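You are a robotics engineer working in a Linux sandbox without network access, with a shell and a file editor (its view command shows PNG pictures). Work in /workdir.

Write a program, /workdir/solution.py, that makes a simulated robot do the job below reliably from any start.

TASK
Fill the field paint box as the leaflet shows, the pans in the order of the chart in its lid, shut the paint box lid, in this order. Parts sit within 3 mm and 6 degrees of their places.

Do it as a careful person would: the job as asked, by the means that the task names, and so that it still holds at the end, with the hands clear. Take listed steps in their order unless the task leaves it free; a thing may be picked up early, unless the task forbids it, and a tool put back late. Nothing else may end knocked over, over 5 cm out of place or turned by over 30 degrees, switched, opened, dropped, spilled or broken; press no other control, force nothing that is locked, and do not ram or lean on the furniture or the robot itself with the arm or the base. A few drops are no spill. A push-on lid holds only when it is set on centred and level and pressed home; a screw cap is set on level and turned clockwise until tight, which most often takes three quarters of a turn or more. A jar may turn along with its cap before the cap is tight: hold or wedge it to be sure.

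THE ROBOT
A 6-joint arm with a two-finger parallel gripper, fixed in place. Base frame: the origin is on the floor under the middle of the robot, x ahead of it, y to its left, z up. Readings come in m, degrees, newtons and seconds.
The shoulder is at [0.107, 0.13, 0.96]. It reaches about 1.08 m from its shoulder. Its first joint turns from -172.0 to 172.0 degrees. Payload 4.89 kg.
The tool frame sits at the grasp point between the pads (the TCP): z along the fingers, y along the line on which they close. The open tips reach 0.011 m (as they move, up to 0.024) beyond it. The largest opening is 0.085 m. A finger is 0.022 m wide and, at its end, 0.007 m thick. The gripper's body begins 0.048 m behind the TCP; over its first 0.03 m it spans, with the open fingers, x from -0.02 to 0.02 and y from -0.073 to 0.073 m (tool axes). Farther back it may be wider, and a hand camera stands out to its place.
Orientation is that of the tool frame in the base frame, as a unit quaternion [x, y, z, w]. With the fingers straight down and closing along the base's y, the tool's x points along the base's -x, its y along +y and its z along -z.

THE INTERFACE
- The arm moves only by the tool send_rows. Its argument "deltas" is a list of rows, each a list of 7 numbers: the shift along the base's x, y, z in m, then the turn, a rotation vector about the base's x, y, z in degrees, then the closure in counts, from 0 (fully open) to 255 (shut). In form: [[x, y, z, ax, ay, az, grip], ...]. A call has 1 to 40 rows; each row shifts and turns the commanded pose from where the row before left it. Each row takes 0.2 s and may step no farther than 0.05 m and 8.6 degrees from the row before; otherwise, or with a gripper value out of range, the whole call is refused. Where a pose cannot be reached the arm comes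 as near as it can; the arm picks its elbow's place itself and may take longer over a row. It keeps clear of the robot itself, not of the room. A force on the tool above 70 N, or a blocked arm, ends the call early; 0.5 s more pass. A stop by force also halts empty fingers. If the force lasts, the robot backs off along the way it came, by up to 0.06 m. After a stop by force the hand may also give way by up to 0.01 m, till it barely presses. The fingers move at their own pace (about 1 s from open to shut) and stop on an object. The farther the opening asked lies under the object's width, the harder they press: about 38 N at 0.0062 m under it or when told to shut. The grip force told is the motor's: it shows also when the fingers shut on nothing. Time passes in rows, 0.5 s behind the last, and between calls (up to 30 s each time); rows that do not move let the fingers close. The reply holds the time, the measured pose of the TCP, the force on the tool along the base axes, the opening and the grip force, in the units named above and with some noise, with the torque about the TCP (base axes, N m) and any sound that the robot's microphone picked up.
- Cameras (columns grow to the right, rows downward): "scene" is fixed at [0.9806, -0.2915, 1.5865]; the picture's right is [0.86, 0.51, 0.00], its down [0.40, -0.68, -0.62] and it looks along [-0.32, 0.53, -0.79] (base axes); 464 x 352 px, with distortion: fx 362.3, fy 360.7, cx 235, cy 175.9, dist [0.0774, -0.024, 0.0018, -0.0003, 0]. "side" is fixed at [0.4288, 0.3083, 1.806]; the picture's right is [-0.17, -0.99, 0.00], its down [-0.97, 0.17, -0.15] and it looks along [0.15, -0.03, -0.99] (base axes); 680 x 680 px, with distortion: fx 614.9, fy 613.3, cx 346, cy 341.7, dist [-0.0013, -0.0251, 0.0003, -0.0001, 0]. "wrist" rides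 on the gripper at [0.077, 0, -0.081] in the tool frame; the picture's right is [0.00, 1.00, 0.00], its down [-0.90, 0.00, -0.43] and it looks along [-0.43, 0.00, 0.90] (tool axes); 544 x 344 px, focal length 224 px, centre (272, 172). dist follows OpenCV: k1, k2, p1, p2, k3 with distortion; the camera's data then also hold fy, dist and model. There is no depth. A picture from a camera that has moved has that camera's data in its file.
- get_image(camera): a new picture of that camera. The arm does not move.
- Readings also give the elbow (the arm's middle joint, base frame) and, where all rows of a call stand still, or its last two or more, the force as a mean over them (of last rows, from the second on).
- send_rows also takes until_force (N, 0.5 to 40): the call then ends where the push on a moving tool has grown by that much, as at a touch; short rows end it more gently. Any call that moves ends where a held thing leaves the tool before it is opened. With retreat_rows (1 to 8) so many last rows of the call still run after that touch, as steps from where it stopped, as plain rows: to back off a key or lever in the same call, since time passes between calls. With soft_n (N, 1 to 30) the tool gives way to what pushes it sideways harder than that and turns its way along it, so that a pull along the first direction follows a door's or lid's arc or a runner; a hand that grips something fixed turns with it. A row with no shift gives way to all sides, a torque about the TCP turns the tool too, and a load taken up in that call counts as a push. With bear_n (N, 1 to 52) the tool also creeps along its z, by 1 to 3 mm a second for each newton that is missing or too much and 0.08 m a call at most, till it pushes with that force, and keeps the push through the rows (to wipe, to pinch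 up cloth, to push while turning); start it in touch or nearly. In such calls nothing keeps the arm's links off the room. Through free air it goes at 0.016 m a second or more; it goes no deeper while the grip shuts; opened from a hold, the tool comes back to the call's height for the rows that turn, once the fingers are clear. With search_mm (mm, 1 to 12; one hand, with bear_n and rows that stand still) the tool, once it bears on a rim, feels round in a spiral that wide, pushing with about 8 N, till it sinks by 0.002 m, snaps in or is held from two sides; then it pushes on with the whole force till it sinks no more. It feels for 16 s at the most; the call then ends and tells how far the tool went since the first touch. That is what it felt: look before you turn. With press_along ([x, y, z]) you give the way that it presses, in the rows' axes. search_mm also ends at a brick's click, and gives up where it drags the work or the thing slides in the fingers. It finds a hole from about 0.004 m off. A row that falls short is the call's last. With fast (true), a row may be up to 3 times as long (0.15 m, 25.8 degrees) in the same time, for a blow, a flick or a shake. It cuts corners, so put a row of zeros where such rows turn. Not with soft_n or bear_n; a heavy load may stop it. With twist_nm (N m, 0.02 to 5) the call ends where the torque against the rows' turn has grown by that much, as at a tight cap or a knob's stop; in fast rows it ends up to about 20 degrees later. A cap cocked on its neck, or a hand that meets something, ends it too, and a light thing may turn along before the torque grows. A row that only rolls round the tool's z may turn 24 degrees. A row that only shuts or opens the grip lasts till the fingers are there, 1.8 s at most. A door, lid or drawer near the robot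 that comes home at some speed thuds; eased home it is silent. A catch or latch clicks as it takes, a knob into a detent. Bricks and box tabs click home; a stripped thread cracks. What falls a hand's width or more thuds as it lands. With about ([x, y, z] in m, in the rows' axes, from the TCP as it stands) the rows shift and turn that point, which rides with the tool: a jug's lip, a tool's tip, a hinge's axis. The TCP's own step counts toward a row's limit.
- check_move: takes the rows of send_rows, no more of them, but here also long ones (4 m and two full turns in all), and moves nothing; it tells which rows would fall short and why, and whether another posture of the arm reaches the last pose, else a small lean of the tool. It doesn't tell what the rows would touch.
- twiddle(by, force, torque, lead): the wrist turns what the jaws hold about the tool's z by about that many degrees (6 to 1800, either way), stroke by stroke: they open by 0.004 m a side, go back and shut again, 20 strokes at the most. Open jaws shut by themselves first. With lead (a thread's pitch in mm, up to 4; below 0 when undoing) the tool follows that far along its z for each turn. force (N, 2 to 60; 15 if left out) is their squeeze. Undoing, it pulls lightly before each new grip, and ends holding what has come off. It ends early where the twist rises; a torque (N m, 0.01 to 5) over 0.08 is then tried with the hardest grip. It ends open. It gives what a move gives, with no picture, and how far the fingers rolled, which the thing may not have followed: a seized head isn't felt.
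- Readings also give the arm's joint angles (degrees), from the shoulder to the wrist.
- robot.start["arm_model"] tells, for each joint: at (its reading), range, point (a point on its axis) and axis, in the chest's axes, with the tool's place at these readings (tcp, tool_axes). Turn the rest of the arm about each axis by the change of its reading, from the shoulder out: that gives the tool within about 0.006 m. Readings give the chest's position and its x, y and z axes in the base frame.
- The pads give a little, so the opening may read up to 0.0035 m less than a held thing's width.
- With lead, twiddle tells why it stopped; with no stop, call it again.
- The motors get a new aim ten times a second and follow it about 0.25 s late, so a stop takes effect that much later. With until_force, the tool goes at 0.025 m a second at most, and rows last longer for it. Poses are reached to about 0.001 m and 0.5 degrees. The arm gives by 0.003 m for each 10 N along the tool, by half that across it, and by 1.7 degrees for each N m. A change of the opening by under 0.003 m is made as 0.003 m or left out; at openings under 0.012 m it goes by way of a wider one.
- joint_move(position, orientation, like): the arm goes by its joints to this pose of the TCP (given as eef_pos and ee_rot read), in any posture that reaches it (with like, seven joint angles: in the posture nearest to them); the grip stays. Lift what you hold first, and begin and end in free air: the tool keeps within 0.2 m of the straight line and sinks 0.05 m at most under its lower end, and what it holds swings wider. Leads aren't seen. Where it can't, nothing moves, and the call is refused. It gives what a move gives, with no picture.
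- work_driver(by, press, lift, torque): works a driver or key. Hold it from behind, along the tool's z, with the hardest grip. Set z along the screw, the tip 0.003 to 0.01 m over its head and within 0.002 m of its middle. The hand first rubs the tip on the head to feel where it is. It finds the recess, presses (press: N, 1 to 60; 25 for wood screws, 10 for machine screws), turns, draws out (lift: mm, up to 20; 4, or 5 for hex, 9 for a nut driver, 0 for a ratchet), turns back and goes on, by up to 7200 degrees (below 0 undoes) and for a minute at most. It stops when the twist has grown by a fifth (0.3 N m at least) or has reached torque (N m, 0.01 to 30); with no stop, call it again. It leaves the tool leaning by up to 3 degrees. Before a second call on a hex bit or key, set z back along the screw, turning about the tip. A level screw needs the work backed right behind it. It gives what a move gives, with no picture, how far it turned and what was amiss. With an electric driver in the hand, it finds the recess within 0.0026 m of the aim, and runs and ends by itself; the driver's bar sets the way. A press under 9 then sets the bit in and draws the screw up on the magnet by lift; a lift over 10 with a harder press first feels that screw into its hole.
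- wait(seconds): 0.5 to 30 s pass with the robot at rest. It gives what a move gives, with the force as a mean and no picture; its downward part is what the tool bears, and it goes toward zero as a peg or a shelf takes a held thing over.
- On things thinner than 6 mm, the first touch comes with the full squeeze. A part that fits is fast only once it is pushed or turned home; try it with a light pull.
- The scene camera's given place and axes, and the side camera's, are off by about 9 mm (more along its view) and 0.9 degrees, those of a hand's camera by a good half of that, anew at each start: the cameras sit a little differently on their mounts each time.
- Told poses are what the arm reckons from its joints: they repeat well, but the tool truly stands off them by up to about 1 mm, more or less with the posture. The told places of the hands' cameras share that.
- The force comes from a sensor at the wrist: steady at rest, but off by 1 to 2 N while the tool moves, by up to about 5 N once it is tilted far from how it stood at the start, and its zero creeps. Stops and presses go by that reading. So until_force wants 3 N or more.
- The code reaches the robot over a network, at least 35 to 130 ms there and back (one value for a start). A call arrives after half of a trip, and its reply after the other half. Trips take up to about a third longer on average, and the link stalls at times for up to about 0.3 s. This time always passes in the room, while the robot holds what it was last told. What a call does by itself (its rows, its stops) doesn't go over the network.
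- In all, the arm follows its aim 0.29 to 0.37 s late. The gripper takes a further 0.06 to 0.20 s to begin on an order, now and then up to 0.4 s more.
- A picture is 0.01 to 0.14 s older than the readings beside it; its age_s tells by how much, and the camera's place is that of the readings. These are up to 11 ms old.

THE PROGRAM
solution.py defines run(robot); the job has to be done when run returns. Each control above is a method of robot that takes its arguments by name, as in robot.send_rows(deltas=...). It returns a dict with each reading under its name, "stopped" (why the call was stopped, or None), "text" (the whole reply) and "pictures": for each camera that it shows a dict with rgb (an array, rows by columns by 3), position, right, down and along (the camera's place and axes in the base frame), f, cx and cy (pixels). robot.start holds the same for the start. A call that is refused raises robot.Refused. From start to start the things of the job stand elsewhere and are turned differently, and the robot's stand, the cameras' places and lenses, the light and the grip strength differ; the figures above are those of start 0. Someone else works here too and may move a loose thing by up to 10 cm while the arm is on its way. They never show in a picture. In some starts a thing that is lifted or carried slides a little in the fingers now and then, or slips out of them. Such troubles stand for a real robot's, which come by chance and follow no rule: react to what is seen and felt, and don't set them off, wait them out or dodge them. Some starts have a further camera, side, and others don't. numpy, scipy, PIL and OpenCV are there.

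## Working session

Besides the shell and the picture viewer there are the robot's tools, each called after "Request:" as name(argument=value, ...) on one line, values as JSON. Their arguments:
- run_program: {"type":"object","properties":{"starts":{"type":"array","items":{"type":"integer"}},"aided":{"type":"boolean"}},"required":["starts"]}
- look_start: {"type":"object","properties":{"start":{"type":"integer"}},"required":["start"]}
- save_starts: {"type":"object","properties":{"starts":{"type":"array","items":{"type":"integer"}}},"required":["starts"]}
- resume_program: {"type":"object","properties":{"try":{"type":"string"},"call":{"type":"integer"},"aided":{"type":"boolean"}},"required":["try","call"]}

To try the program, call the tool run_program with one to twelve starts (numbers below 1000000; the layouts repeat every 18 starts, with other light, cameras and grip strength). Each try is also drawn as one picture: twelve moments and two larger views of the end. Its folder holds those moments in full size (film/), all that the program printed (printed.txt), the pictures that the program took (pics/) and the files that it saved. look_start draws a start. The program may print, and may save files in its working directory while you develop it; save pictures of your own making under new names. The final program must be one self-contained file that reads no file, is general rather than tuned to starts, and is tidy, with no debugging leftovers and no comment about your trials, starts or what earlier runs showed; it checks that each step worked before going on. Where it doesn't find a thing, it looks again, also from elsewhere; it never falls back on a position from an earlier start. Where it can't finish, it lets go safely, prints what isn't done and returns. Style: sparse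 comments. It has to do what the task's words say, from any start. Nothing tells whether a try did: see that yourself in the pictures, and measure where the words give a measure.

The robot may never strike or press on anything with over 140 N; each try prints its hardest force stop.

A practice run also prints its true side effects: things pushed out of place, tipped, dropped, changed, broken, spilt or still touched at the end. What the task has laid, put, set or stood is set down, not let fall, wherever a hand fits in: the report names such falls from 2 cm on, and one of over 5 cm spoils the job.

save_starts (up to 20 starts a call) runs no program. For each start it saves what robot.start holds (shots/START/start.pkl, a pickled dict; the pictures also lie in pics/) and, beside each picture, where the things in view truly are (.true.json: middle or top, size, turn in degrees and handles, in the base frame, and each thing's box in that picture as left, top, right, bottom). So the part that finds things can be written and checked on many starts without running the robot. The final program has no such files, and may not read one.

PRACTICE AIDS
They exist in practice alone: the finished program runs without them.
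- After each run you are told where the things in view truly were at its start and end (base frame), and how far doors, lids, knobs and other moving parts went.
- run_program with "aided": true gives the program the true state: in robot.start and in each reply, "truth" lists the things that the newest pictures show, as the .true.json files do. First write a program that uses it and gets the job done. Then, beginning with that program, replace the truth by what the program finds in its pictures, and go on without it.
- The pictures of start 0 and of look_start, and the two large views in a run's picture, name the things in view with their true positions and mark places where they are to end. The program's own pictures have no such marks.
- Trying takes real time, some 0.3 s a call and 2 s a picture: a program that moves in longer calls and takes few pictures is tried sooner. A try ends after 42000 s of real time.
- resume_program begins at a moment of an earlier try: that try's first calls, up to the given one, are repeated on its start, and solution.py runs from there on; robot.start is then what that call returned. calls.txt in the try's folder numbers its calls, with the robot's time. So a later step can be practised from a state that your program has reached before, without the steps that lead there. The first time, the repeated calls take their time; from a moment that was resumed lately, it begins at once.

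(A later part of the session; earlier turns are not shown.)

```bash
cd /workdir && cat build.sh && wc -l src/* && cat src/p1_base.py src/p2_parts.py
```

```text
#!/bin/bash
# build.sh            -> final solution.py
# build.sh dev [main] -> with recorder (and another run())
cd /workdir; cat src/p*.py > solution.py
if [ "$1" = dev ]; then shift; for m in "$@"; do cat devsrc/$m.py >> solution.py; done; cat devsrc/rec.py >> solution.py; fi
python -c "import ast;ast.parse(open('solution.py').read())"; wc -l solution.py
   191 src/p1_base.py
   148 src/p2_parts.py
   170 src/p3_vision.py
   190 src/p4_find.py
   423 src/p4_things.py
   165 src/p5_arm.py
   170 src/p6_plan.py
   231 src/p7_bench.py
   376 src/p8_hand.py
   199 src/p9_job.py
  2263 total
"""Fill the field paint box as its leaflet shows, then shut the lid.

Lengths are in mm and angles in degrees. The work frame lies under the middle
of the box, on the mat: x to the right, y towards the hinge, z up.
"""
import collections
import copy
import heapq
import itertools

import cv2
import numpy as np
from scipy import ndimage
from scipy.optimize import least_squares, linear_sum_assignment
from scipy.spatial.transform import Rotation

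X, Y, Z = np.eye(3)
norm = np.linalg.norm


class Trouble(Exception):
    """A step did not work out."""


# ---------------------------------------------------------------- geometry

def shift(x=0.0, y=0.0, z=0.0):
    T = np.eye(4)
    T[:3, 3] = x, y, z
    return T


def turn(axis, degrees=1.0):
    T = np.eye(4)
    T[:3, :3] = cv2.Rodrigues(np.radians(degrees) * np.asarray(axis, float))[0]
    return T


def frame(origin, x, y, z):
    T = shift(*origin)
    T[:3, :3] = np.column_stack([x, y, z])
    return T


def twist(v):
    return shift(*v[:3]) @ turn(v[3:6])


def inv(T):
    return frame(-T[:3, 3] @ T[:3, :3], *T[:3, :3])


def attitude(T):
    return frame((0, 0, 0), *T[:3, :3].T)


def apply(T, points):
    return np.asarray(points, float) @ T[:3, :3].T + T[:3, 3]


def unit(v):
    return v / (norm(v, axis=-1, keepdims=True) + 1e-12)


def rotvec(T):
    return Rotation.from_matrix(T[:3, :3]).as_rotvec(degrees=True)


def bearing(v):
    return np.degrees(np.arctan2(v[1], v[0]))


def between(a, b):
    return np.degrees(np.arccos(np.clip(unit(a) @ unit(b), -1, 1)))


def wrap(angle, period=360.0):
    return (angle + period / 2) % period - period / 2


def flat(x, y, z, yaw):
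    return shift(x, y, z) @ turn(Z, yaw)


def swing(a, b):
    """The shortest turn that takes direction a to b."""
    return turn(unit(np.cross(a, b)), between(a, b))


class Block:
    """A cuboid solid."""

    def __init__(self, T, half):
        self.T, self.half = T, np.asarray(half, float)

    @classmethod
    def span(cls, xs, ys, zs):
        low, high = np.sort([xs, ys, zs]).T
        return cls(shift(*(low + high) / 2), (high - low) / 2)

    def moved(self, T):
        return Block(T @ self.T, self.half)

    def grown(self, by):
        return Block(self.T, self.half + by)

    def corners(self):
        return apply(self.T, self.half * list(itertools.product((-1, 1), repeat=3)))

    def skin(self, step):
        ticks = [np.linspace(-h, h, int(np.ceil(2 * h / step)) + 1) for h in self.half]
        grid = np.stack(np.meshgrid(*ticks), -1).reshape(-1, 3)
        return apply(self.T, grid[(abs(grid) > self.half - 1e-6).any(1)])

    def distance(self, points):
        d = abs(apply(inv(self.T), points)) - self.half
        return norm(np.maximum(d, 0), axis=-1) + np.minimum(d.max(-1), 0)

    def hides(self, points, eye):
        back = inv(self.T)
        start = apply(back, points)
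        way = unit(apply(back, eye) - start) + 1e-9
        a, b = (-self.half - start) / way, (self.half - start) / way
        enter, leave = np.minimum(a, b).max(1), np.maximum(a, b).min(1)
        return leave > np.maximum(enter, 0) + 0.6


def moved(blocks, T):
    return [b.moved(T) for b in blocks]


def lowest(blocks):
    return min(b.corners()[:, 2].min() for b in blocks)


def clearance(poses, movers, obstacles, far=25.0):
    """For each pose, the least gap between the movers at that pose and the obstacles."""
    A = (poses[:, None] @ np.array([b.T for b in movers])).reshape(-1, 4, 4)
    size_a = np.tile([b.half for b in movers], (len(poses), 1))
    B, size_b = np.array([b.T for b in obstacles]), np.array([b.half for b in obstacles])
    offset = np.einsum("nmi,mij->nmj", A[:, None, :3, 3] - B[:, :3, 3], B[:, :3, :3])
    n, m = np.nonzero(norm(np.maximum(abs(offset) - size_b, 0), axis=2) < norm(size_a, axis=1)[:, None] + far)
    R, t, a, b = B[m, :3, :3].transpose(0, 2, 1) @ A[n, :3, :3], offset[n, m], size_a[n], size_b[m]
    S = abs(R)
    gaps = [abs(t) - b - (S * a[:, None]).sum(2),
            abs((R * t[:, :, None]).sum(1)) - a - (S * b[:, :, None]).sum(1)]
    up, down = [1, 2, 0], [2, 0, 1]
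    for i, j, k in zip(range(3), up, down):
        across = (abs(t[:, [k]] * R[:, j] - t[:, [j]] * R[:, k]) - b[:, [j]] * S[:, k] - b[:, [k]] * S[:, j]
                  - a[:, up] * S[:, i, down] - a[:, down] * S[:, i, up])
        sine = np.sqrt(np.maximum(1 - R[:, i] ** 2, 1e-9))
        gaps.append(np.where(sine > 0.05, across / sine, -np.inf))
    least = np.full(len(poses), far)
    np.minimum.at(least, n // len(movers), np.hstack(gaps).max(1))
    return least


class Shape:
    """Points along a thing's edges, each with its tangent, the way to its
    darker side, the normal of its face and whether that contrast is certain.
    swells says that blur widens the bright side; play is the misfit allowed, in pixels."""

    def __init__(self, edges, blocks=(), channel="white", swells=False, play=0.9):
        rows = np.vstack(edges)
        self.points, self.along, self.out, self.normal = np.split(rows[:, :12], 4, axis=1)
        self.signed = rows[:, 12] > 0
        self.blocks, self.channel, self.swells, self.play = list(blocks), channel, swells, play


def edge(a, b, out, normal=Z, signed=True, step=3.0, trim=1.5):
    a, b = np.asarray(a, float), np.asarray(b, float)
    length = norm(b - a)
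    s = np.linspace(trim, length - trim, max(2, round(length / step)))[:, None]
    rest = np.r_[unit(b - a), out, normal, signed]
    return np.hstack([a + s * unit(b - a), np.tile(rest, (len(s), 1))])


def outline(T, hx, hy, bright=True, **options):
    """The edges of a rectangle that is brighter, or darker, than its surround."""
    x, y, z, c = T[:3].T
    sign = 1 if bright else -1
    return [edge(c + s * h * u - k * v, c + s * h * u + k * v, sign * s * u, z, **options)
            for u, h, v, k in ((x, hx, y, hy), (y, hy, x, hx)) for s in (-1, 1)]


def ring(radius, z, bright=True, signed=True, count=40):
    a = np.linspace(0, 2 * np.pi, count, endpoint=False)
    radial = np.column_stack([np.cos(a), np.sin(a), 0 * a])
    return np.hstack([radius * radial + z * Z, np.cross(Z, radial), radial * (1 if bright else -1),
                      np.tile(np.r_[Z, signed], (count, 1))])


# ---------------------------------------------------------------- the parts

BOX_X, BOX_Y, BOX_TOP, WALL, BOX_FLOOR = 108.25, 74.25, 15.5, 3.0, 3.9
DIVIDER_TOP, DIVIDER_HALF = 10.5, 1.25
SIDE_DIVIDER, FRONT_DIVIDER, CUP_DIVIDER, TUBE_DIVIDER = 59.8, -47.9, 12.2, 18.5
LID_DEPTH, CHART_DEPTH, LID_OPEN = 11.0, 8.15, 115.0
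SWATCH_HALF, SWATCH_PITCH = (15.05, 22.4), 33.1
SWATCHES = np.array([[(column - 2.5) * SWATCH_PITCH, -rise, CHART_DEPTH]
                     for rise in (109.1, 42.3) for column in range(6)])
CHART_PAPER = np.array([(x, -y, CHART_DEPTH) for x in range(-95, 96, 5) for y in (14, 69, 75, 81, 137)])

HOLDER_HALF = (80.7, 58.0)
PLATE, CELL_TOP, RIB_TOP, RIB_HALF = 2.3, 7.0, 17.8, (35.0, 2.0)
CELL_HALF, CELL_WALL, PITCH = (11.0, 16.0), 2.2, 26.15
CELLS = np.array([[(column - 2.5) * PITCH, y] for y in (30.0, -30.0) for column in range(6)])

PAN_HALF = np.array([10.0, 15.0, 6.0])
PAN_RIM = 1.5


def lid_pose(angle):
    """The lid's frame: on the hinge, and in line with the box's when shut."""
    return shift(0, BOX_Y, BOX_TOP) @ turn(X, -angle)


def box_shape():
    ix, iy = BOX_X - WALL, BOX_Y - WALL
    walls = [Block.span((s * ix, s * BOX_X), (-BOX_Y, BOX_Y), (0, BOX_TOP)) for s in (-1, 1)]
    walls += [Block.span((-BOX_X, BOX_X), (s * iy, s * BOX_Y), (0, BOX_TOP)) for s in (-1, 1)]
    height, thick = (0, DIVIDER_TOP), np.array([-DIVIDER_HALF, DIVIDER_HALF])
    dividers = [
        Block.span((-ix, ix), FRONT_DIVIDER + thick, height),
        Block.span(SIDE_DIVIDER + thick, (FRONT_DIVIDER, iy), height),
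        Block.span((SIDE_DIVIDER, ix), CUP_DIVIDER + thick, height),
        Block.span(TUBE_DIVIDER + thick, (-iy, FRONT_DIVIDER), height)]
    top = shift(z=BOX_TOP)
    edges = outline(top, BOX_X, BOX_Y, signed=False, step=6)[:3]
    edges += outline(top, ix, iy, signed=False, step=6)[:3]
    for d in dividers:
        sides = outline(d.T @ shift(z=d.half[2]), *d.half[:2], signed=False, step=6, trim=5)
        edges += sides[:2] if d.half[0] < d.half[1] else sides[2:]
    floor = Block.span((-BOX_X, BOX_X), (-BOX_Y, BOX_Y), (0, BOX_FLOOR))
    return Shape(edges, walls + dividers + [floor])


def lid_shape():
    ix, length, depth = BOX_X - WALL, 2 * BOX_Y, (0, LID_DEPTH)
    blocks = [Block.span((-BOX_X, BOX_X), (-length, 0), (CHART_DEPTH, LID_DEPTH))]
    blocks += [Block.span((s * ix, s * BOX_X), (-length, 0), depth) for s in (-1, 1)]
    blocks += [Block.span((-BOX_X, BOX_X), ys, depth) for ys in ((-WALL, 0), (-length, WALL - length))]
    edges = [e for s in SWATCHES
             for e in outline(shift(*s) @ turn(X, 180), *SWATCH_HALF, bright=False, step=7, trim=4)]
    return Shape(edges, blocks)


def holder_shape():
    (hx, hy), (cx, cy) = HOLDER_HALF, CELL_HALF
    height = (0, CELL_TOP)
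    blocks = [Block.span((-hx, hx), (-hy, hy), (0, PLATE)),
              Block(shift(z=RIB_TOP / 2), (*RIB_HALF, RIB_TOP / 2))]
    edges = outline(shift(z=PLATE), hx, hy, step=6)[2:]
    edges += outline(shift(z=RIB_TOP), *RIB_HALF, signed=False, step=5)[2:]
    for x, y in CELLS:
        edges += outline(shift(x, y, CELL_TOP), cx, cy, bright=False, step=5, trim=3)
    for y in CELLS[::6, 1]:
        edges += outline(shift(0, y, CELL_TOP), 3 * PITCH + 2, cy + CELL_WALL, step=6, trim=3)
        blocks += [Block.span((-hx, hx), (y + s * cy, y + s * (cy + CELL_WALL)), height) for s in (-1, 1)]
        blocks += [Block.span((x - 2, x + 2), (y - cy, y + cy), height) for x in PITCH * np.arange(-3, 4)]
    return Shape(edges, blocks)


def rod_shape(sections, eye, channel="white"):
    """The outline and the colour bands of a round rod along x, as seen from eye.

    A section gives x, two half widths, and the tone of the stretch after it:
    1 for brighter than the ground, -1 for darker, 0 to leave it out.
    """
    def point(section, angle):
        x, wide, high, _ = section
        angle = np.arctan2(eye[2] / high, eye[1] / wide) + np.radians(angle)
        return np.array([x, wide * np.cos(angle), high * np.sin(angle)])

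    edges, facing = [], unit(eye)
    for i, section in enumerate(sections):
        before, tone = sections[i - 1][3], section[3]
        for side in (-90, 90) if tone else ():
            a, b = point(section, side), point(sections[i + 1], side)
            if norm(b - a) > 6:
                edges.append(edge(a, b, tone * np.sign(side) * unit(np.cross(X, eye)), facing, step=2.5))
        if tone != before:
            end_on = (i == 0 and eye[0] < section[0]) or (i == len(sections) - 1 and eye[0] > section[0])
            arc = [point(section, 180 * end_on + a) for a in (-45, -15, 15, 45)]
            edges += [edge(a, b, np.sign(before - tone) * X, facing, trim=0.7) for a, b in zip(arc, arc[1:])]
    return Shape(edges, channel=channel, play=1.1)


def hull_edges(points, eye, signed=True):
    """The outline of a convex thing that is brighter than its ground, as seen from eye."""
    seen = apply(swing(eye, Z), points - eye)
    hull = points[cv2.convexHull(np.float32(1000 * seen[:, :2] / seen[:, 2:]), returnPoints=False)[:, 0]]
    edges = []
    for a, b in zip(hull, np.roll(hull, 1, 0)):
        out = unit(np.cross(b - a, eye))
        if norm(np.cross(b - a, unit(eye))) > 4:
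            edges.append(edge(a, b, out * np.sign(out @ a), unit(eye), signed, 2.5, 1))
    return np.vstack(edges)


BOX, LID, HOLDER = box_shape(), lid_shape(), holder_shape()
RING = ring(1, 0, count=8)[:, :3]


# ---------------------------------------------------------------- the hand

PAD_HALF, PAD_THICK, PAD_LENGTH, WIDEST = 11.0, 7.5, 37.5, 85.0
HAND_BODY = [Block.span((-20, 20), (-43, 43), (-105, -48)),
             Block.span((-38, 38), (-38, 38), (-215, -100)),
             Block.span((-58, -28), (-19, 19), (-123, -84)),
             Block.span((35, 70), (-8, 8), (-130, -100)),
             Block.span((58, 108), (-25, 25), (-125, -74))]


def tip_reach(gap):
    """How far the finger tips stand out beyond the TCP."""
    return np.sqrt(57.5 ** 2 - (gap / 2 - 5.5) ** 2) - 33.0


def corner_dip(pitch):
    """How much lower than its middle a pitched finger tip's corner is."""
    return PAD_HALF * abs(np.tan(np.radians(pitch)))


def finger_blocks(gap):
    h, tip = gap / 2, tip_reach(gap)
    heel = np.array([0, h + 26, tip - 52])
    knuckle = np.array([0, 58.0 + 0.06 * gap, -68 - 0.2 * gap])
    blocks = []
    for s in (-1, 1):
        side = np.array([1, s, 1])
        bar = unit((heel - knuckle) * side)
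        blocks += [
            Block.span((-PAD_HALF, PAD_HALF), (s * h, s * (h + PAD_THICK)), (tip - PAD_LENGTH, tip)),
            Block.span((-8, 8), (s * h, s * (h + 13.5)), (tip - 45, tip - 6)),
            Block.span((-15, 15), (s * h, s * (h + 30)), (tip - 60, tip - 40)),
            Block(frame((heel + knuckle) * side / 2, X, np.cross(bar, X), bar),
                  (19, 7.5, norm(heel - knuckle) / 2 + 6))]
    return blocks
```

```bash
cd /workdir && cat src/p5_arm.py src/p7_bench.py
```

```text
# ---------------------------------------------------------------- the arm

DOWN = frame((0, 0, 0), -X, Y, -Z)
ROLL_LIMIT, STRETCHED, TOUCH = 169.0, 0.998, 6.0


def tool_pose(position, yaw, pitch=0.0):
    """Fingers down, the camera looking along yaw; pitch lifts the fingers that way."""
    return shift(*position) @ turn(Z, yaw) @ turn(Y, -pitch) @ DOWN


def lean(T):
    return between(T[:3, 2], -Z)


def reading_pose(reply):
    return frame(1000 * np.asarray(reply["eef_pos"]), *Rotation.from_quat(reply["ee_rot"]).as_matrix().T)


class Kinematics:
    """The arm's links, for its elbow-up posture."""

    def __init__(self, start):
        model = start["arm_model"]
        chest = frame(1000 * np.asarray(start["chest position"]), *start["chest axes"])
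        points, tcp = apply(chest, 1000 * np.array(model["point"])), apply(chest, 1000 * np.array(model["tcp"]))
        across, pointing = chest[:3, :3] @ model["axis"][1], chest[:3, :3] @ model["tool_axes"][2]
        self.hand = (tcp - points[5]) @ pointing
        wrist = tcp - self.hand * pointing
        self.shoulder = np.r_[points[0, :2], points[1, 2]]
        self.aside = (wrist - self.shoulder) @ across
        chain = np.diff([points[1], points[3], points[4], wrist], axis=0)
        self.upper, self.fore, self.neck = norm(np.cross(chain, across), axis=1)

    def solve(self, poses):
        """For tool poses: how far the arm is stretched, its swivel, the hand's roll, points in the links."""
        x, z = poses[:, :3, 0], poses[:, :3, 2]
        wrist = poses[:, :3, 3] - self.hand * z
        d = wrist - self.shoulder
        swivel = np.arctan2(d[:, 1], d[:, 0]) - np.arcsin(np.minimum(self.aside / norm(d[:, :2], axis=1), 1))
        across = np.column_stack([-np.sin(swivel), np.cos(swivel), 0 * swivel])
        neck = unit(np.cross(z, across))
        knuckle = wrist - self.neck * neck
        span = knuckle - self.aside * across - self.shoulder
        length = norm(span, axis=1, keepdims=True)
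        ahead = (length ** 2 + self.upper ** 2 - self.fore ** 2) / (2 * length)
        rise = np.sqrt(np.maximum(self.upper ** 2 - ahead ** 2, 0))
        elbow = self.shoulder + (ahead * span + rise * np.cross(span, across)) / length
        links = [wrist, knuckle, knuckle - 0.5 * self.aside * across]
        links += [self.shoulder + span + k * (elbow - self.shoulder - span) for k in (0, 0.2, 0.4)]
        roll = np.arctan2((np.cross(x, neck) * z).sum(1), -(x * neck).sum(1))
        return length[:, 0] / (self.upper + self.fore), np.degrees(swivel), np.degrees(roll), np.stack(links, 1)


class Arm:
    """Moves the tool through poses in the work frame, and takes its pictures."""

    def __init__(self, robot):
        self.robot, self.kinematics = robot, Kinematics(robot.start)
        self.read(robot.start)
        self.aim, self.landings, self.opening = self.at, 1, WIDEST
        self.nominal = inv(self.at) @ told_pose(robot.start["pictures"]["wrist"])
        self.rig = Rig(self.nominal)

    def read(self, reply):
        self.at, self.gap = reading_pose(reply), 1000 * reply["finger_gap"]
        self.force = np.array(reply.get("mean force", reply["contact_force"]), float)
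        self.squeeze = reply["finger_force"]
        self.stopped, self.heard = reply["stopped"], str(reply.get("heard", ""))

    @property
    def pose(self):
        return inv(self.rig.work) @ self.at

    @property
    def closure(self):
        return int(round(255 * (1 - self.opening / WIDEST)))

    def look(self):
        picture = self.robot.get_image(camera="wrist")["pictures"]["wrist"]
        tool = told_pose(picture) @ inv(self.nominal)
        tool[:3, 3] = self.at[:3, 3]
        return View(picture, self.rig, tool, self.gap)

    def solve(self, poses):
        stretch, swivel, roll, links = self.kinematics.solve(self.rig.work @ np.reshape(poses, (-1, 4, 4)))
        return stretch, swivel, roll, apply(inv(self.rig.work), links)

    def reaches(self, poses, limit=0.996):
        stretch, _, roll, _ = self.solve(poses)
        return (stretch < limit) & (stretch > 0.24) & (abs(roll) < ROLL_LIMIT)

    def glide(self, waypoints, stride=40.0, degrees=8.0):
        """Poses through the waypoints, in steps, rolling the way that the wrist allows."""
        poses = []
        _, swivel, roll, _ = self.solve(waypoints)
        tips = [swing(-Z, T[:3, 2]) for T in waypoints]
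        yaws = [bearing(-(inv(tip) @ T)[:3, 0]) for tip, T in zip(tips, waypoints)]
        for i, (a, b) in enumerate(zip(waypoints, waypoints[1:])):
            expected = wrap(swivel[i + 1] - swivel[i]) - (roll[i + 1] - roll[i])
            spin = expected + wrap(yaws[i + 1] - yaws[i] - expected)
            first, last = rotvec(tips[i]), rotvec(tips[i + 1])
            count = max(norm(b[:3, 3] - a[:3, 3]) / stride, 1.1 * np.hypot(spin, norm(last - first)) / degrees)
            for k in np.linspace(0, 1, max(1, int(np.ceil(count))) + 1)[1:]:
                poses.append(shift(*a[:3, 3] + k * (b[:3, 3] - a[:3, 3])) @ turn(first + k * (last - first))
                             @ turn(Z, yaws[i] + k * spin) @ DOWN)
        return np.array(poses)

    def send(self, poses, **options):
        """Run through the poses, a row each. Tells whether the last one was reached."""
        goals = list(self.rig.work @ np.array(poses))
        for i in range(0, len(goals), 40):
            rows = []
            for T in goals[i:i + 40]:
                step = np.r_[(T[:3, 3] - self.aim[:3, 3]) / 1000, rotvec(T @ inv(self.aim))]
                rows.append([*map(float, step.round(6)), self.closure])
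                self.aim = T
            self.read(self.robot.send_rows(deltas=rows, **options))
            miss = np.r_[self.at[:3, 3] - self.aim[:3, 3], rotvec(self.at @ inv(self.aim))]
            if self.stopped or norm(miss[:3]) > 4 or norm(miss[3:]) > 2:
                self.aim, self.landings = self.at, 1
                return False
        # The robot's own aim is not told; landings in free air scatter round it.
        if norm(self.force) < 4.5:
            self.landings += 1
            miss *= max(0.15, 1 / self.landings)
            self.aim = shift(*self.aim[:3, 3] + miss[:3]) @ turn(miss[3:]) @ attitude(self.aim)
        return True

    @property
    def aimed(self):
        return inv(self.rig.work) @ self.aim

    def move(self, *waypoints, stride=40.0, rest=2, **options):
        poses, start = [], self.aimed
        for T in waypoints:
            poses += [*self.glide([start, T], stride), T]
            start = T
        return self.send(poses + [start] * (rest - 1), **options)

    def settle(self, T, within=0.4):
        """Land on T more closely than a single move does, stopping at a touch."""
        arrived = self.move(T, stride=4, until_force=TOUCH)
        for k in range(5):
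            if not arrived or norm((inv(T) @ self.pose)[:2, 3]) < within:
                break
            arrived = self.move(T @ turn(Z, 137 * k) @ shift(1.5, 0, -1) @ turn(Z, -137 * k), T, until_force=TOUCH)
        return arrived

    def creep(self, T, start, step, deepest):
        """Go down through T in small steps, from start above it; yields how much the push has grown."""
        self.move(shift(z=start) @ T, stride=4, rest=4, until_force=TOUCH)
        free = self.force[2]
        for height in np.arange(self.aimed[2, 3] - T[2, 3] - step, -deepest, -step):
            self.move(shift(z=height) @ T, rest=4)
            yield self.force[2] - free

    def grip(self, opening):
        opening = float(np.clip(opening, 0, WIDEST))
        if opening != self.opening:
            self.opening = opening
            self.read(self.robot.send_rows(deltas=[[0, 0, 0, 0, 0, 0, self.closure]] * 3))
            if self.stopped:
                self.aim, self.landings = self.at, 1


# ---------------------------------------------------------------- the work place

MAT_THICK, LEAFLET_LEAN = 11.0, 31.0
HIGH, USUAL_HEIGHT = 1100.0, 760.0
SURVEY = [(0, -90), (-200, -40), (-340, -60), (-310, 150), (-70, 200), (70, 200), (310, 150), (340, -60), (200, -40)]
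SEARCH = [(0, 0), (-170, -120), (-400, -120), (-400, 60), (-380, 230), (-200, 220), (-80, 150), (0, 130), (80, 150),
          (200, 220), (380, 230), (400, 60), (400, -120), (170, -120), (190, 60), (-190, 60)]


def leaflet_block(T, xs):
    return Block.span(xs, (0, 40), (0, 310)).moved(T @ shift(z=-MAT_THICK) @ turn(X, -LEAFLET_LEAN))


class Bench:
    """What is known of the work place, and the looking that keeps it up to date."""

    def __init__(self, arm):
        self.arm, self.plan = arm, Planner(arm, self.obstacles)
        self.box, self.lid_angle, self.chart = np.eye(4), LID_OPEN, None
        self.things, self.last_seen = [], {}
        # Until they have been seen, the mat and the leaflet are taken to be larger and nearer.
        self.mat = Block.span((-500, 500), (-250, 250), (-MAT_THICK, 0))
        self.leaflet = leaflet_block(shift(y=255), (-350, 350))
        self.fixtures = [Block.span((sx * (BOX_X - 20), sx * (BOX_X + 7)), (sy * BOX_Y, sy * (BOX_Y + 7)), (0, 9))
                         for sx in (-1, 1) for sy in (-1, 1)]
        self.fixtures += [Block.span((sx * BOX_X, sx * (BOX_X + 7)), (sy * (BOX_Y - 20), sy * BOX_Y), (0, 9))
                          for sx in (-1, 1) for sy in (-1, 1)]

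    @property
    def lid(self):
        return self.box @ lid_pose(self.lid_angle)

    def screens(self):
        return [*moved(LID.blocks, self.lid), self.leaflet]

    def obstacles(self, skip=()):
        blocks = [Block.span((-900, 900), (-900, 900), (-200, -MAT_THICK)), self.mat, *self.fixtures, *self.screens()]
        blocks += moved(BOX.blocks, self.box)
        return blocks + [b for t in self.things if t not in skip and not t.held for b in t.blocks()]

    def levels(self, point):
        """The heights of what a thing there may be lying on."""
        if max(abs(point[:2]) - (BOX_X, BOX_Y)) < 0:
            return [BOX_FLOOR, BOX_FLOOR + PLATE, BOX_FLOOR + CELL_TOP, BOX_TOP]
        beyond = max(abs(point[:2] - self.mat.T[:2, 3]) - self.mat.half[:2])
        return [0.0] * bool(beyond < 18) + [-MAT_THICK] * bool(beyond > -10)

    def get(self, kind, colour=None):
        return next((t for t in self.things if type(t) is kind and t.colour == colour), None)

    def seat(self, thing):
        """Where the thing belongs."""
        if type(thing) is Pan:
            return self.get(Holder).T @ shift(*CELLS[thing.colour], PLATE + thing.rise)
        return self.box @ thing.place

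    def track(self, view, slack=(3, 3, 0.7, 0.05, 0.05, 2)):
        """Bring the poses of the box and of the holder in it up to date."""
        holder, camera = self.get(Holder), inv(view.pose)
        hiding = [b.grown(2.0 * (t is not holder)) for t in self.things if t.stowed or t.held for b in t.blocks()]
        for start in (self.box, np.eye(4)):
            items = [(view, BOX, moved(hiding, inv(start))), (view, LID, moved(hiding, inv(self.lid)))]
            x, found = align(lambda x: [camera @ start @ twist(x) @ T for T in (np.eye(4), lid_pose(self.lid_angle))],
                             items, slack)
            log("track box", x, share(found[:1]), share(found[1:]), [len(f) for f in found])
            if share(found, 40) > 0.5:
                self.box = start @ twist(x)
                break
        if holder and holder.stowed:
            hiding = [b.grown(2.0) for t in self.things if t is not holder and (t.stowed or t.held) for b in t.blocks()]
            start = holder.T
            items = [(view, HOLDER, moved(hiding + moved(BOX.blocks, self.box), inv(start)))]
            x, found = align(lambda x: [camera @ start @ twist(x)], items, slack, (3, 2, 2))
            log("track holder", x, share(found), len(found[0]))
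            if share(found, 40) > 0.5:
                holder.T = start @ twist(x)

    def look_at(self, target, distance, wish):
        """A view of the target, or None. wish rates the directions to the camera, lower being better."""
        target = np.array(target, float)
        opening = 45.0 if abs(target[0]) < 150 and target[1] > BOX_Y else WIDEST
        for pose in itertools.islice(self.plan.viewpoints(target, distance, opening, self.screens(), wish), 6):
            if self.plan.travel(pose, opening):
                return self.arm.look()
        return None

    def survey(self, targets, distance, wish=lambda d: 0.8 * between(d, Z)):
        views = [self.look_at((x, y, 0), distance, wish) for x, y in targets]
        return [v for v in views if v is not None]

    def find_box(self):
        """Look from high up, first to where the scene camera points."""
        arm = self.arm
        scene = told_pose(arm.robot.start["pictures"]["scene"])
        aim = scene[:3, 3] + scene[:3, 2] * (USUAL_HEIGHT - scene[2, 3]) / scene[2, 2] - arm.kinematics.shoulder
        for aside, farther in itertools.product((0, 15, -15, 40, -40, 70, -70), (20, 150, -120)):
            yaw = bearing(aim) + aside
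            out = np.clip(norm(aim[:2]) + farther, 350, 800) * turn(Z, yaw)[:2, 0]
            arm.move(shift(z=max(0, HIGH - arm.aimed[2, 3])) @ arm.aimed,
                     tool_pose((*arm.kinematics.shoulder[:2] + out, HIGH), yaw))
            view = arm.look()
            box = spot_box(view)
            if box is not None:
                arm.rig.work = box
                return view
        raise Trouble("the paint box was not found")

    def measure_box(self):
        arm, views = self.arm, [self.find_box()]
        for yaw, pitch, distance in ((90, 25, 250), (45, 10, 270), (5, -8, 270), (90, -15, 270), (135, 10, 270),
                                     (175, -8, 270), (90, 5, 230)):
            T = tool_pose((0, 0, 0), yaw, pitch)
            camera = T @ arm.rig.mount
            T = shift(*np.array([0, 70, 50]) - distance * camera[:3, 2] - camera[:3, 3]) @ T
            if self.plan.travel(self.plan.within_reach(T), WIDEST):
                views.append(arm.look())
        self.lid_angle = calibrate(arm.rig, views)
        self.chart = read_chart(views, self.lid)
        return views

    def measure_ground(self, views):
        """The mat and the leaflet are where the wood of the table ends."""
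        def wood(z):
            tops = [v.from_above(z, moved(LID.blocks, self.lid))["yellow"] for v in views]
            return np.fmax.reduce([np.where(t > 145, np.nan, t) for t in tops])

        xs, ys, top = GRID[0, :, 0], GRID[:, 0, 1], wood(0)
        sides = []
        for ticks, band in ((xs, top[abs(ys) < 110]), (ys, top[:, abs(abs(xs) - 220) < 70].T)):
            bare = ndimage.uniform_filter1d(np.float32((band > 114).sum(0) > 0.6 * np.isfinite(band).sum(0)), 5) > 0.5
            sides.append([min(ticks[bare & (s * ticks > 100)], key=abs, default=s * 500) for s in (-1, 1)])
        self.mat = Block.span(*sides, (-MAT_THICK, 0))

        paper = ndimage.binary_opening((wood(-MAT_THICK) < 114) & (ys > sides[1][1] + 15)[:, None], np.ones((25, 9)))
        columns = np.flatnonzero(paper.any(0) & (abs(xs) < 400))
        if len(columns) > 150:
            foot = np.column_stack([xs[columns], ys[paper[:, columns].argmax(0)]])
            lines = [flat(*a, 0, bearing(b - a)) for a, b in zip(foot[::8], foot[100::8])]
            offsets = [apply(inv(T), np.pad(foot, ((0, 0), (0, 1)))) for T in lines]
            T, offset = max(zip(lines, offsets), key=lambda line: (abs(line[1][:, 1]) < 4).sum())
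            along = offset[abs(offset[:, 1]) < 4, 0]
            self.leaflet = leaflet_block(T @ shift(y=-4), (min(along.min(), along.max() - 420) - 10,
                                                           max(along.max(), along.min() + 420) + 10))

    def take_stock(self):
        views = self.measure_box()[:1] + self.survey(SURVEY, 280)
        self.measure_ground(views)
        self.observe(views[1:])
        for thing in self.things:
            T = flat(*thing.at[:2], 0, bearing(thing.T[:3, 0]))
            if type(thing) is Holder:
                self.fixtures.append(Block.span((-90, 90), (-48, 48), (0, max(1, thing.at[2] - 0.5))).moved(T))
            if type(thing) is Brush:
                self.fixtures += [Block.span((s * 29, s * 39), (-13, 13), (0, 13)).moved(T) for s in (-1, 1)]

    def plausible(self, thing):
        """Rules out look-alikes: the holder's cells, and what lies far from the mat."""
        holder = self.get(Holder)
        if holder and holder.stowed and type(thing) in (Pan, Cup):
            ray = thing.at - thing.eye
            behind = apply(inv(holder.T), thing.at + ray * (holder.at[2] + CELL_TOP - thing.at[2]) / ray[2])
            if max(abs(behind[:2]) - HOLDER_HALF) < 0:
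                return thing.seen > 1 and thing.fit > 0.8 and thing.lowest > holder.at[2] + PLATE - 2
        return self.mat.distance(thing.at) < 140 and apply(inv(self.leaflet.T), thing.at)[1] < 0

    def gone(self, thing, views):
        """Whether views that take in its place fail to show it."""
        screens = self.screens()
        views = [v for v in views if norm(v.eye - thing.at) < 330
                 and v.sees(thing.at + 1.1 * thing.half.max() * RING, screens).all()]
        return bool(views) and copy.copy(thing).refine(views, screens).fit < thing.sure - 0.2

    def observe(self, views, hints=()):
        """Bring the list of loose things up to date with these views."""
        screens = self.screens()
        for kind in KINDS:
            own = [t for t in self.things if type(t) is kind]
            stowed = [t for t in own if t.stowed]
            if stowed and kind is not Pan:
                continue
            masked = [b for t in self.things if type(t) not in (kind, Pan) and not (t.stowed and type(t) is Holder)
                      for b in t.blocks()]
            found = find(kind, views, screens, self.levels, masked, stowed, hints, self.plausible)
            for thing in found if kind is Pan else ():
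                if thing.tone is not None:
                    misfit = norm(self.chart - thing.tone, axis=1)
                    thing.colour = int(misfit.argmin()) if misfit.min() < 0.8 else -1
            kept = [t for t in own if not t.stowed and all(norm(t.at - f.at) > 16 for f in found)
                    and not self.gone(t, views)]
            things = list(stowed)
            for thing in sorted(found + kept, key=lambda t: -t.merit - 0.1 * (t in found and t.seen > 1)):
                unnamed = kind is Pan and thing.colour is None
                if thing.colour != -1 and (unnamed or all(t.colour != thing.colour for t in things)):
                    things.append(thing)
                    self.last_seen[kind, thing.colour] = thing.at
            spare = [t for t in things if kind is Pan and t.colour is None]
            spare = spare[len(CELLS) - len(things) + len(spare):]
            self.things = [t for t in self.things if type(t) is not kind] + [t for t in things if t not in spare]

    def candidate(self, kind, colour):
        """The thing asked for, or else a pan whose paint does not show."""
        unnamed = [t for t in self.things if type(t) is kind and t.colour is None]
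        return self.get(kind, colour) or max(unnamed, key=lambda t: t.merit, default=None)

    def search(self, kind, colour):
        """Look round where it was last, then everywhere, then from closer by and aslant."""
        x, y, _ = self.last_seen.get((kind, colour), np.zeros(3))
        rounds = [([(x, y), (x + 70, y), (x - 70, y)], 230)]
        rounds += [(SURVEY[i:i + 3], 260) for i in range(0, len(SURVEY), 3)]
        rounds += [(SEARCH[i:i + 2], 200, lambda d: abs(between(d, Z) - 30)) for i in range(0, len(SEARCH), 2)]
        for targets in rounds:
            self.observe(self.survey(*targets))
            if self.candidate(kind, colour):
                return
        raise Trouble(f"the {kind.name} was not found")

    def inspect(self, kind, colour):
        """Two close views from different sides. Gives the thing, if it is still there, and the views."""
        if not self.candidate(kind, colour):
            self.search(kind, colour)
        thing = self.candidate(kind, colour)
        distance, views = max(150, 2.4 * thing.half.max()), []
        for _ in range(2):
            earlier = [unit(v.eye - thing.at) for v in views]
            views += filter(None, [self.look_at(thing.at, distance, lambda d: thing.view_cost(d, earlier))])
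        self.things.remove(thing)
        self.observe(views, [thing])
        near = [t for t in self.things if type(t) is kind and not t.stowed and norm(t.at - thing.at) < 30]
        return min(near, key=lambda t: norm(t.at - thing.at), default=None), views
```

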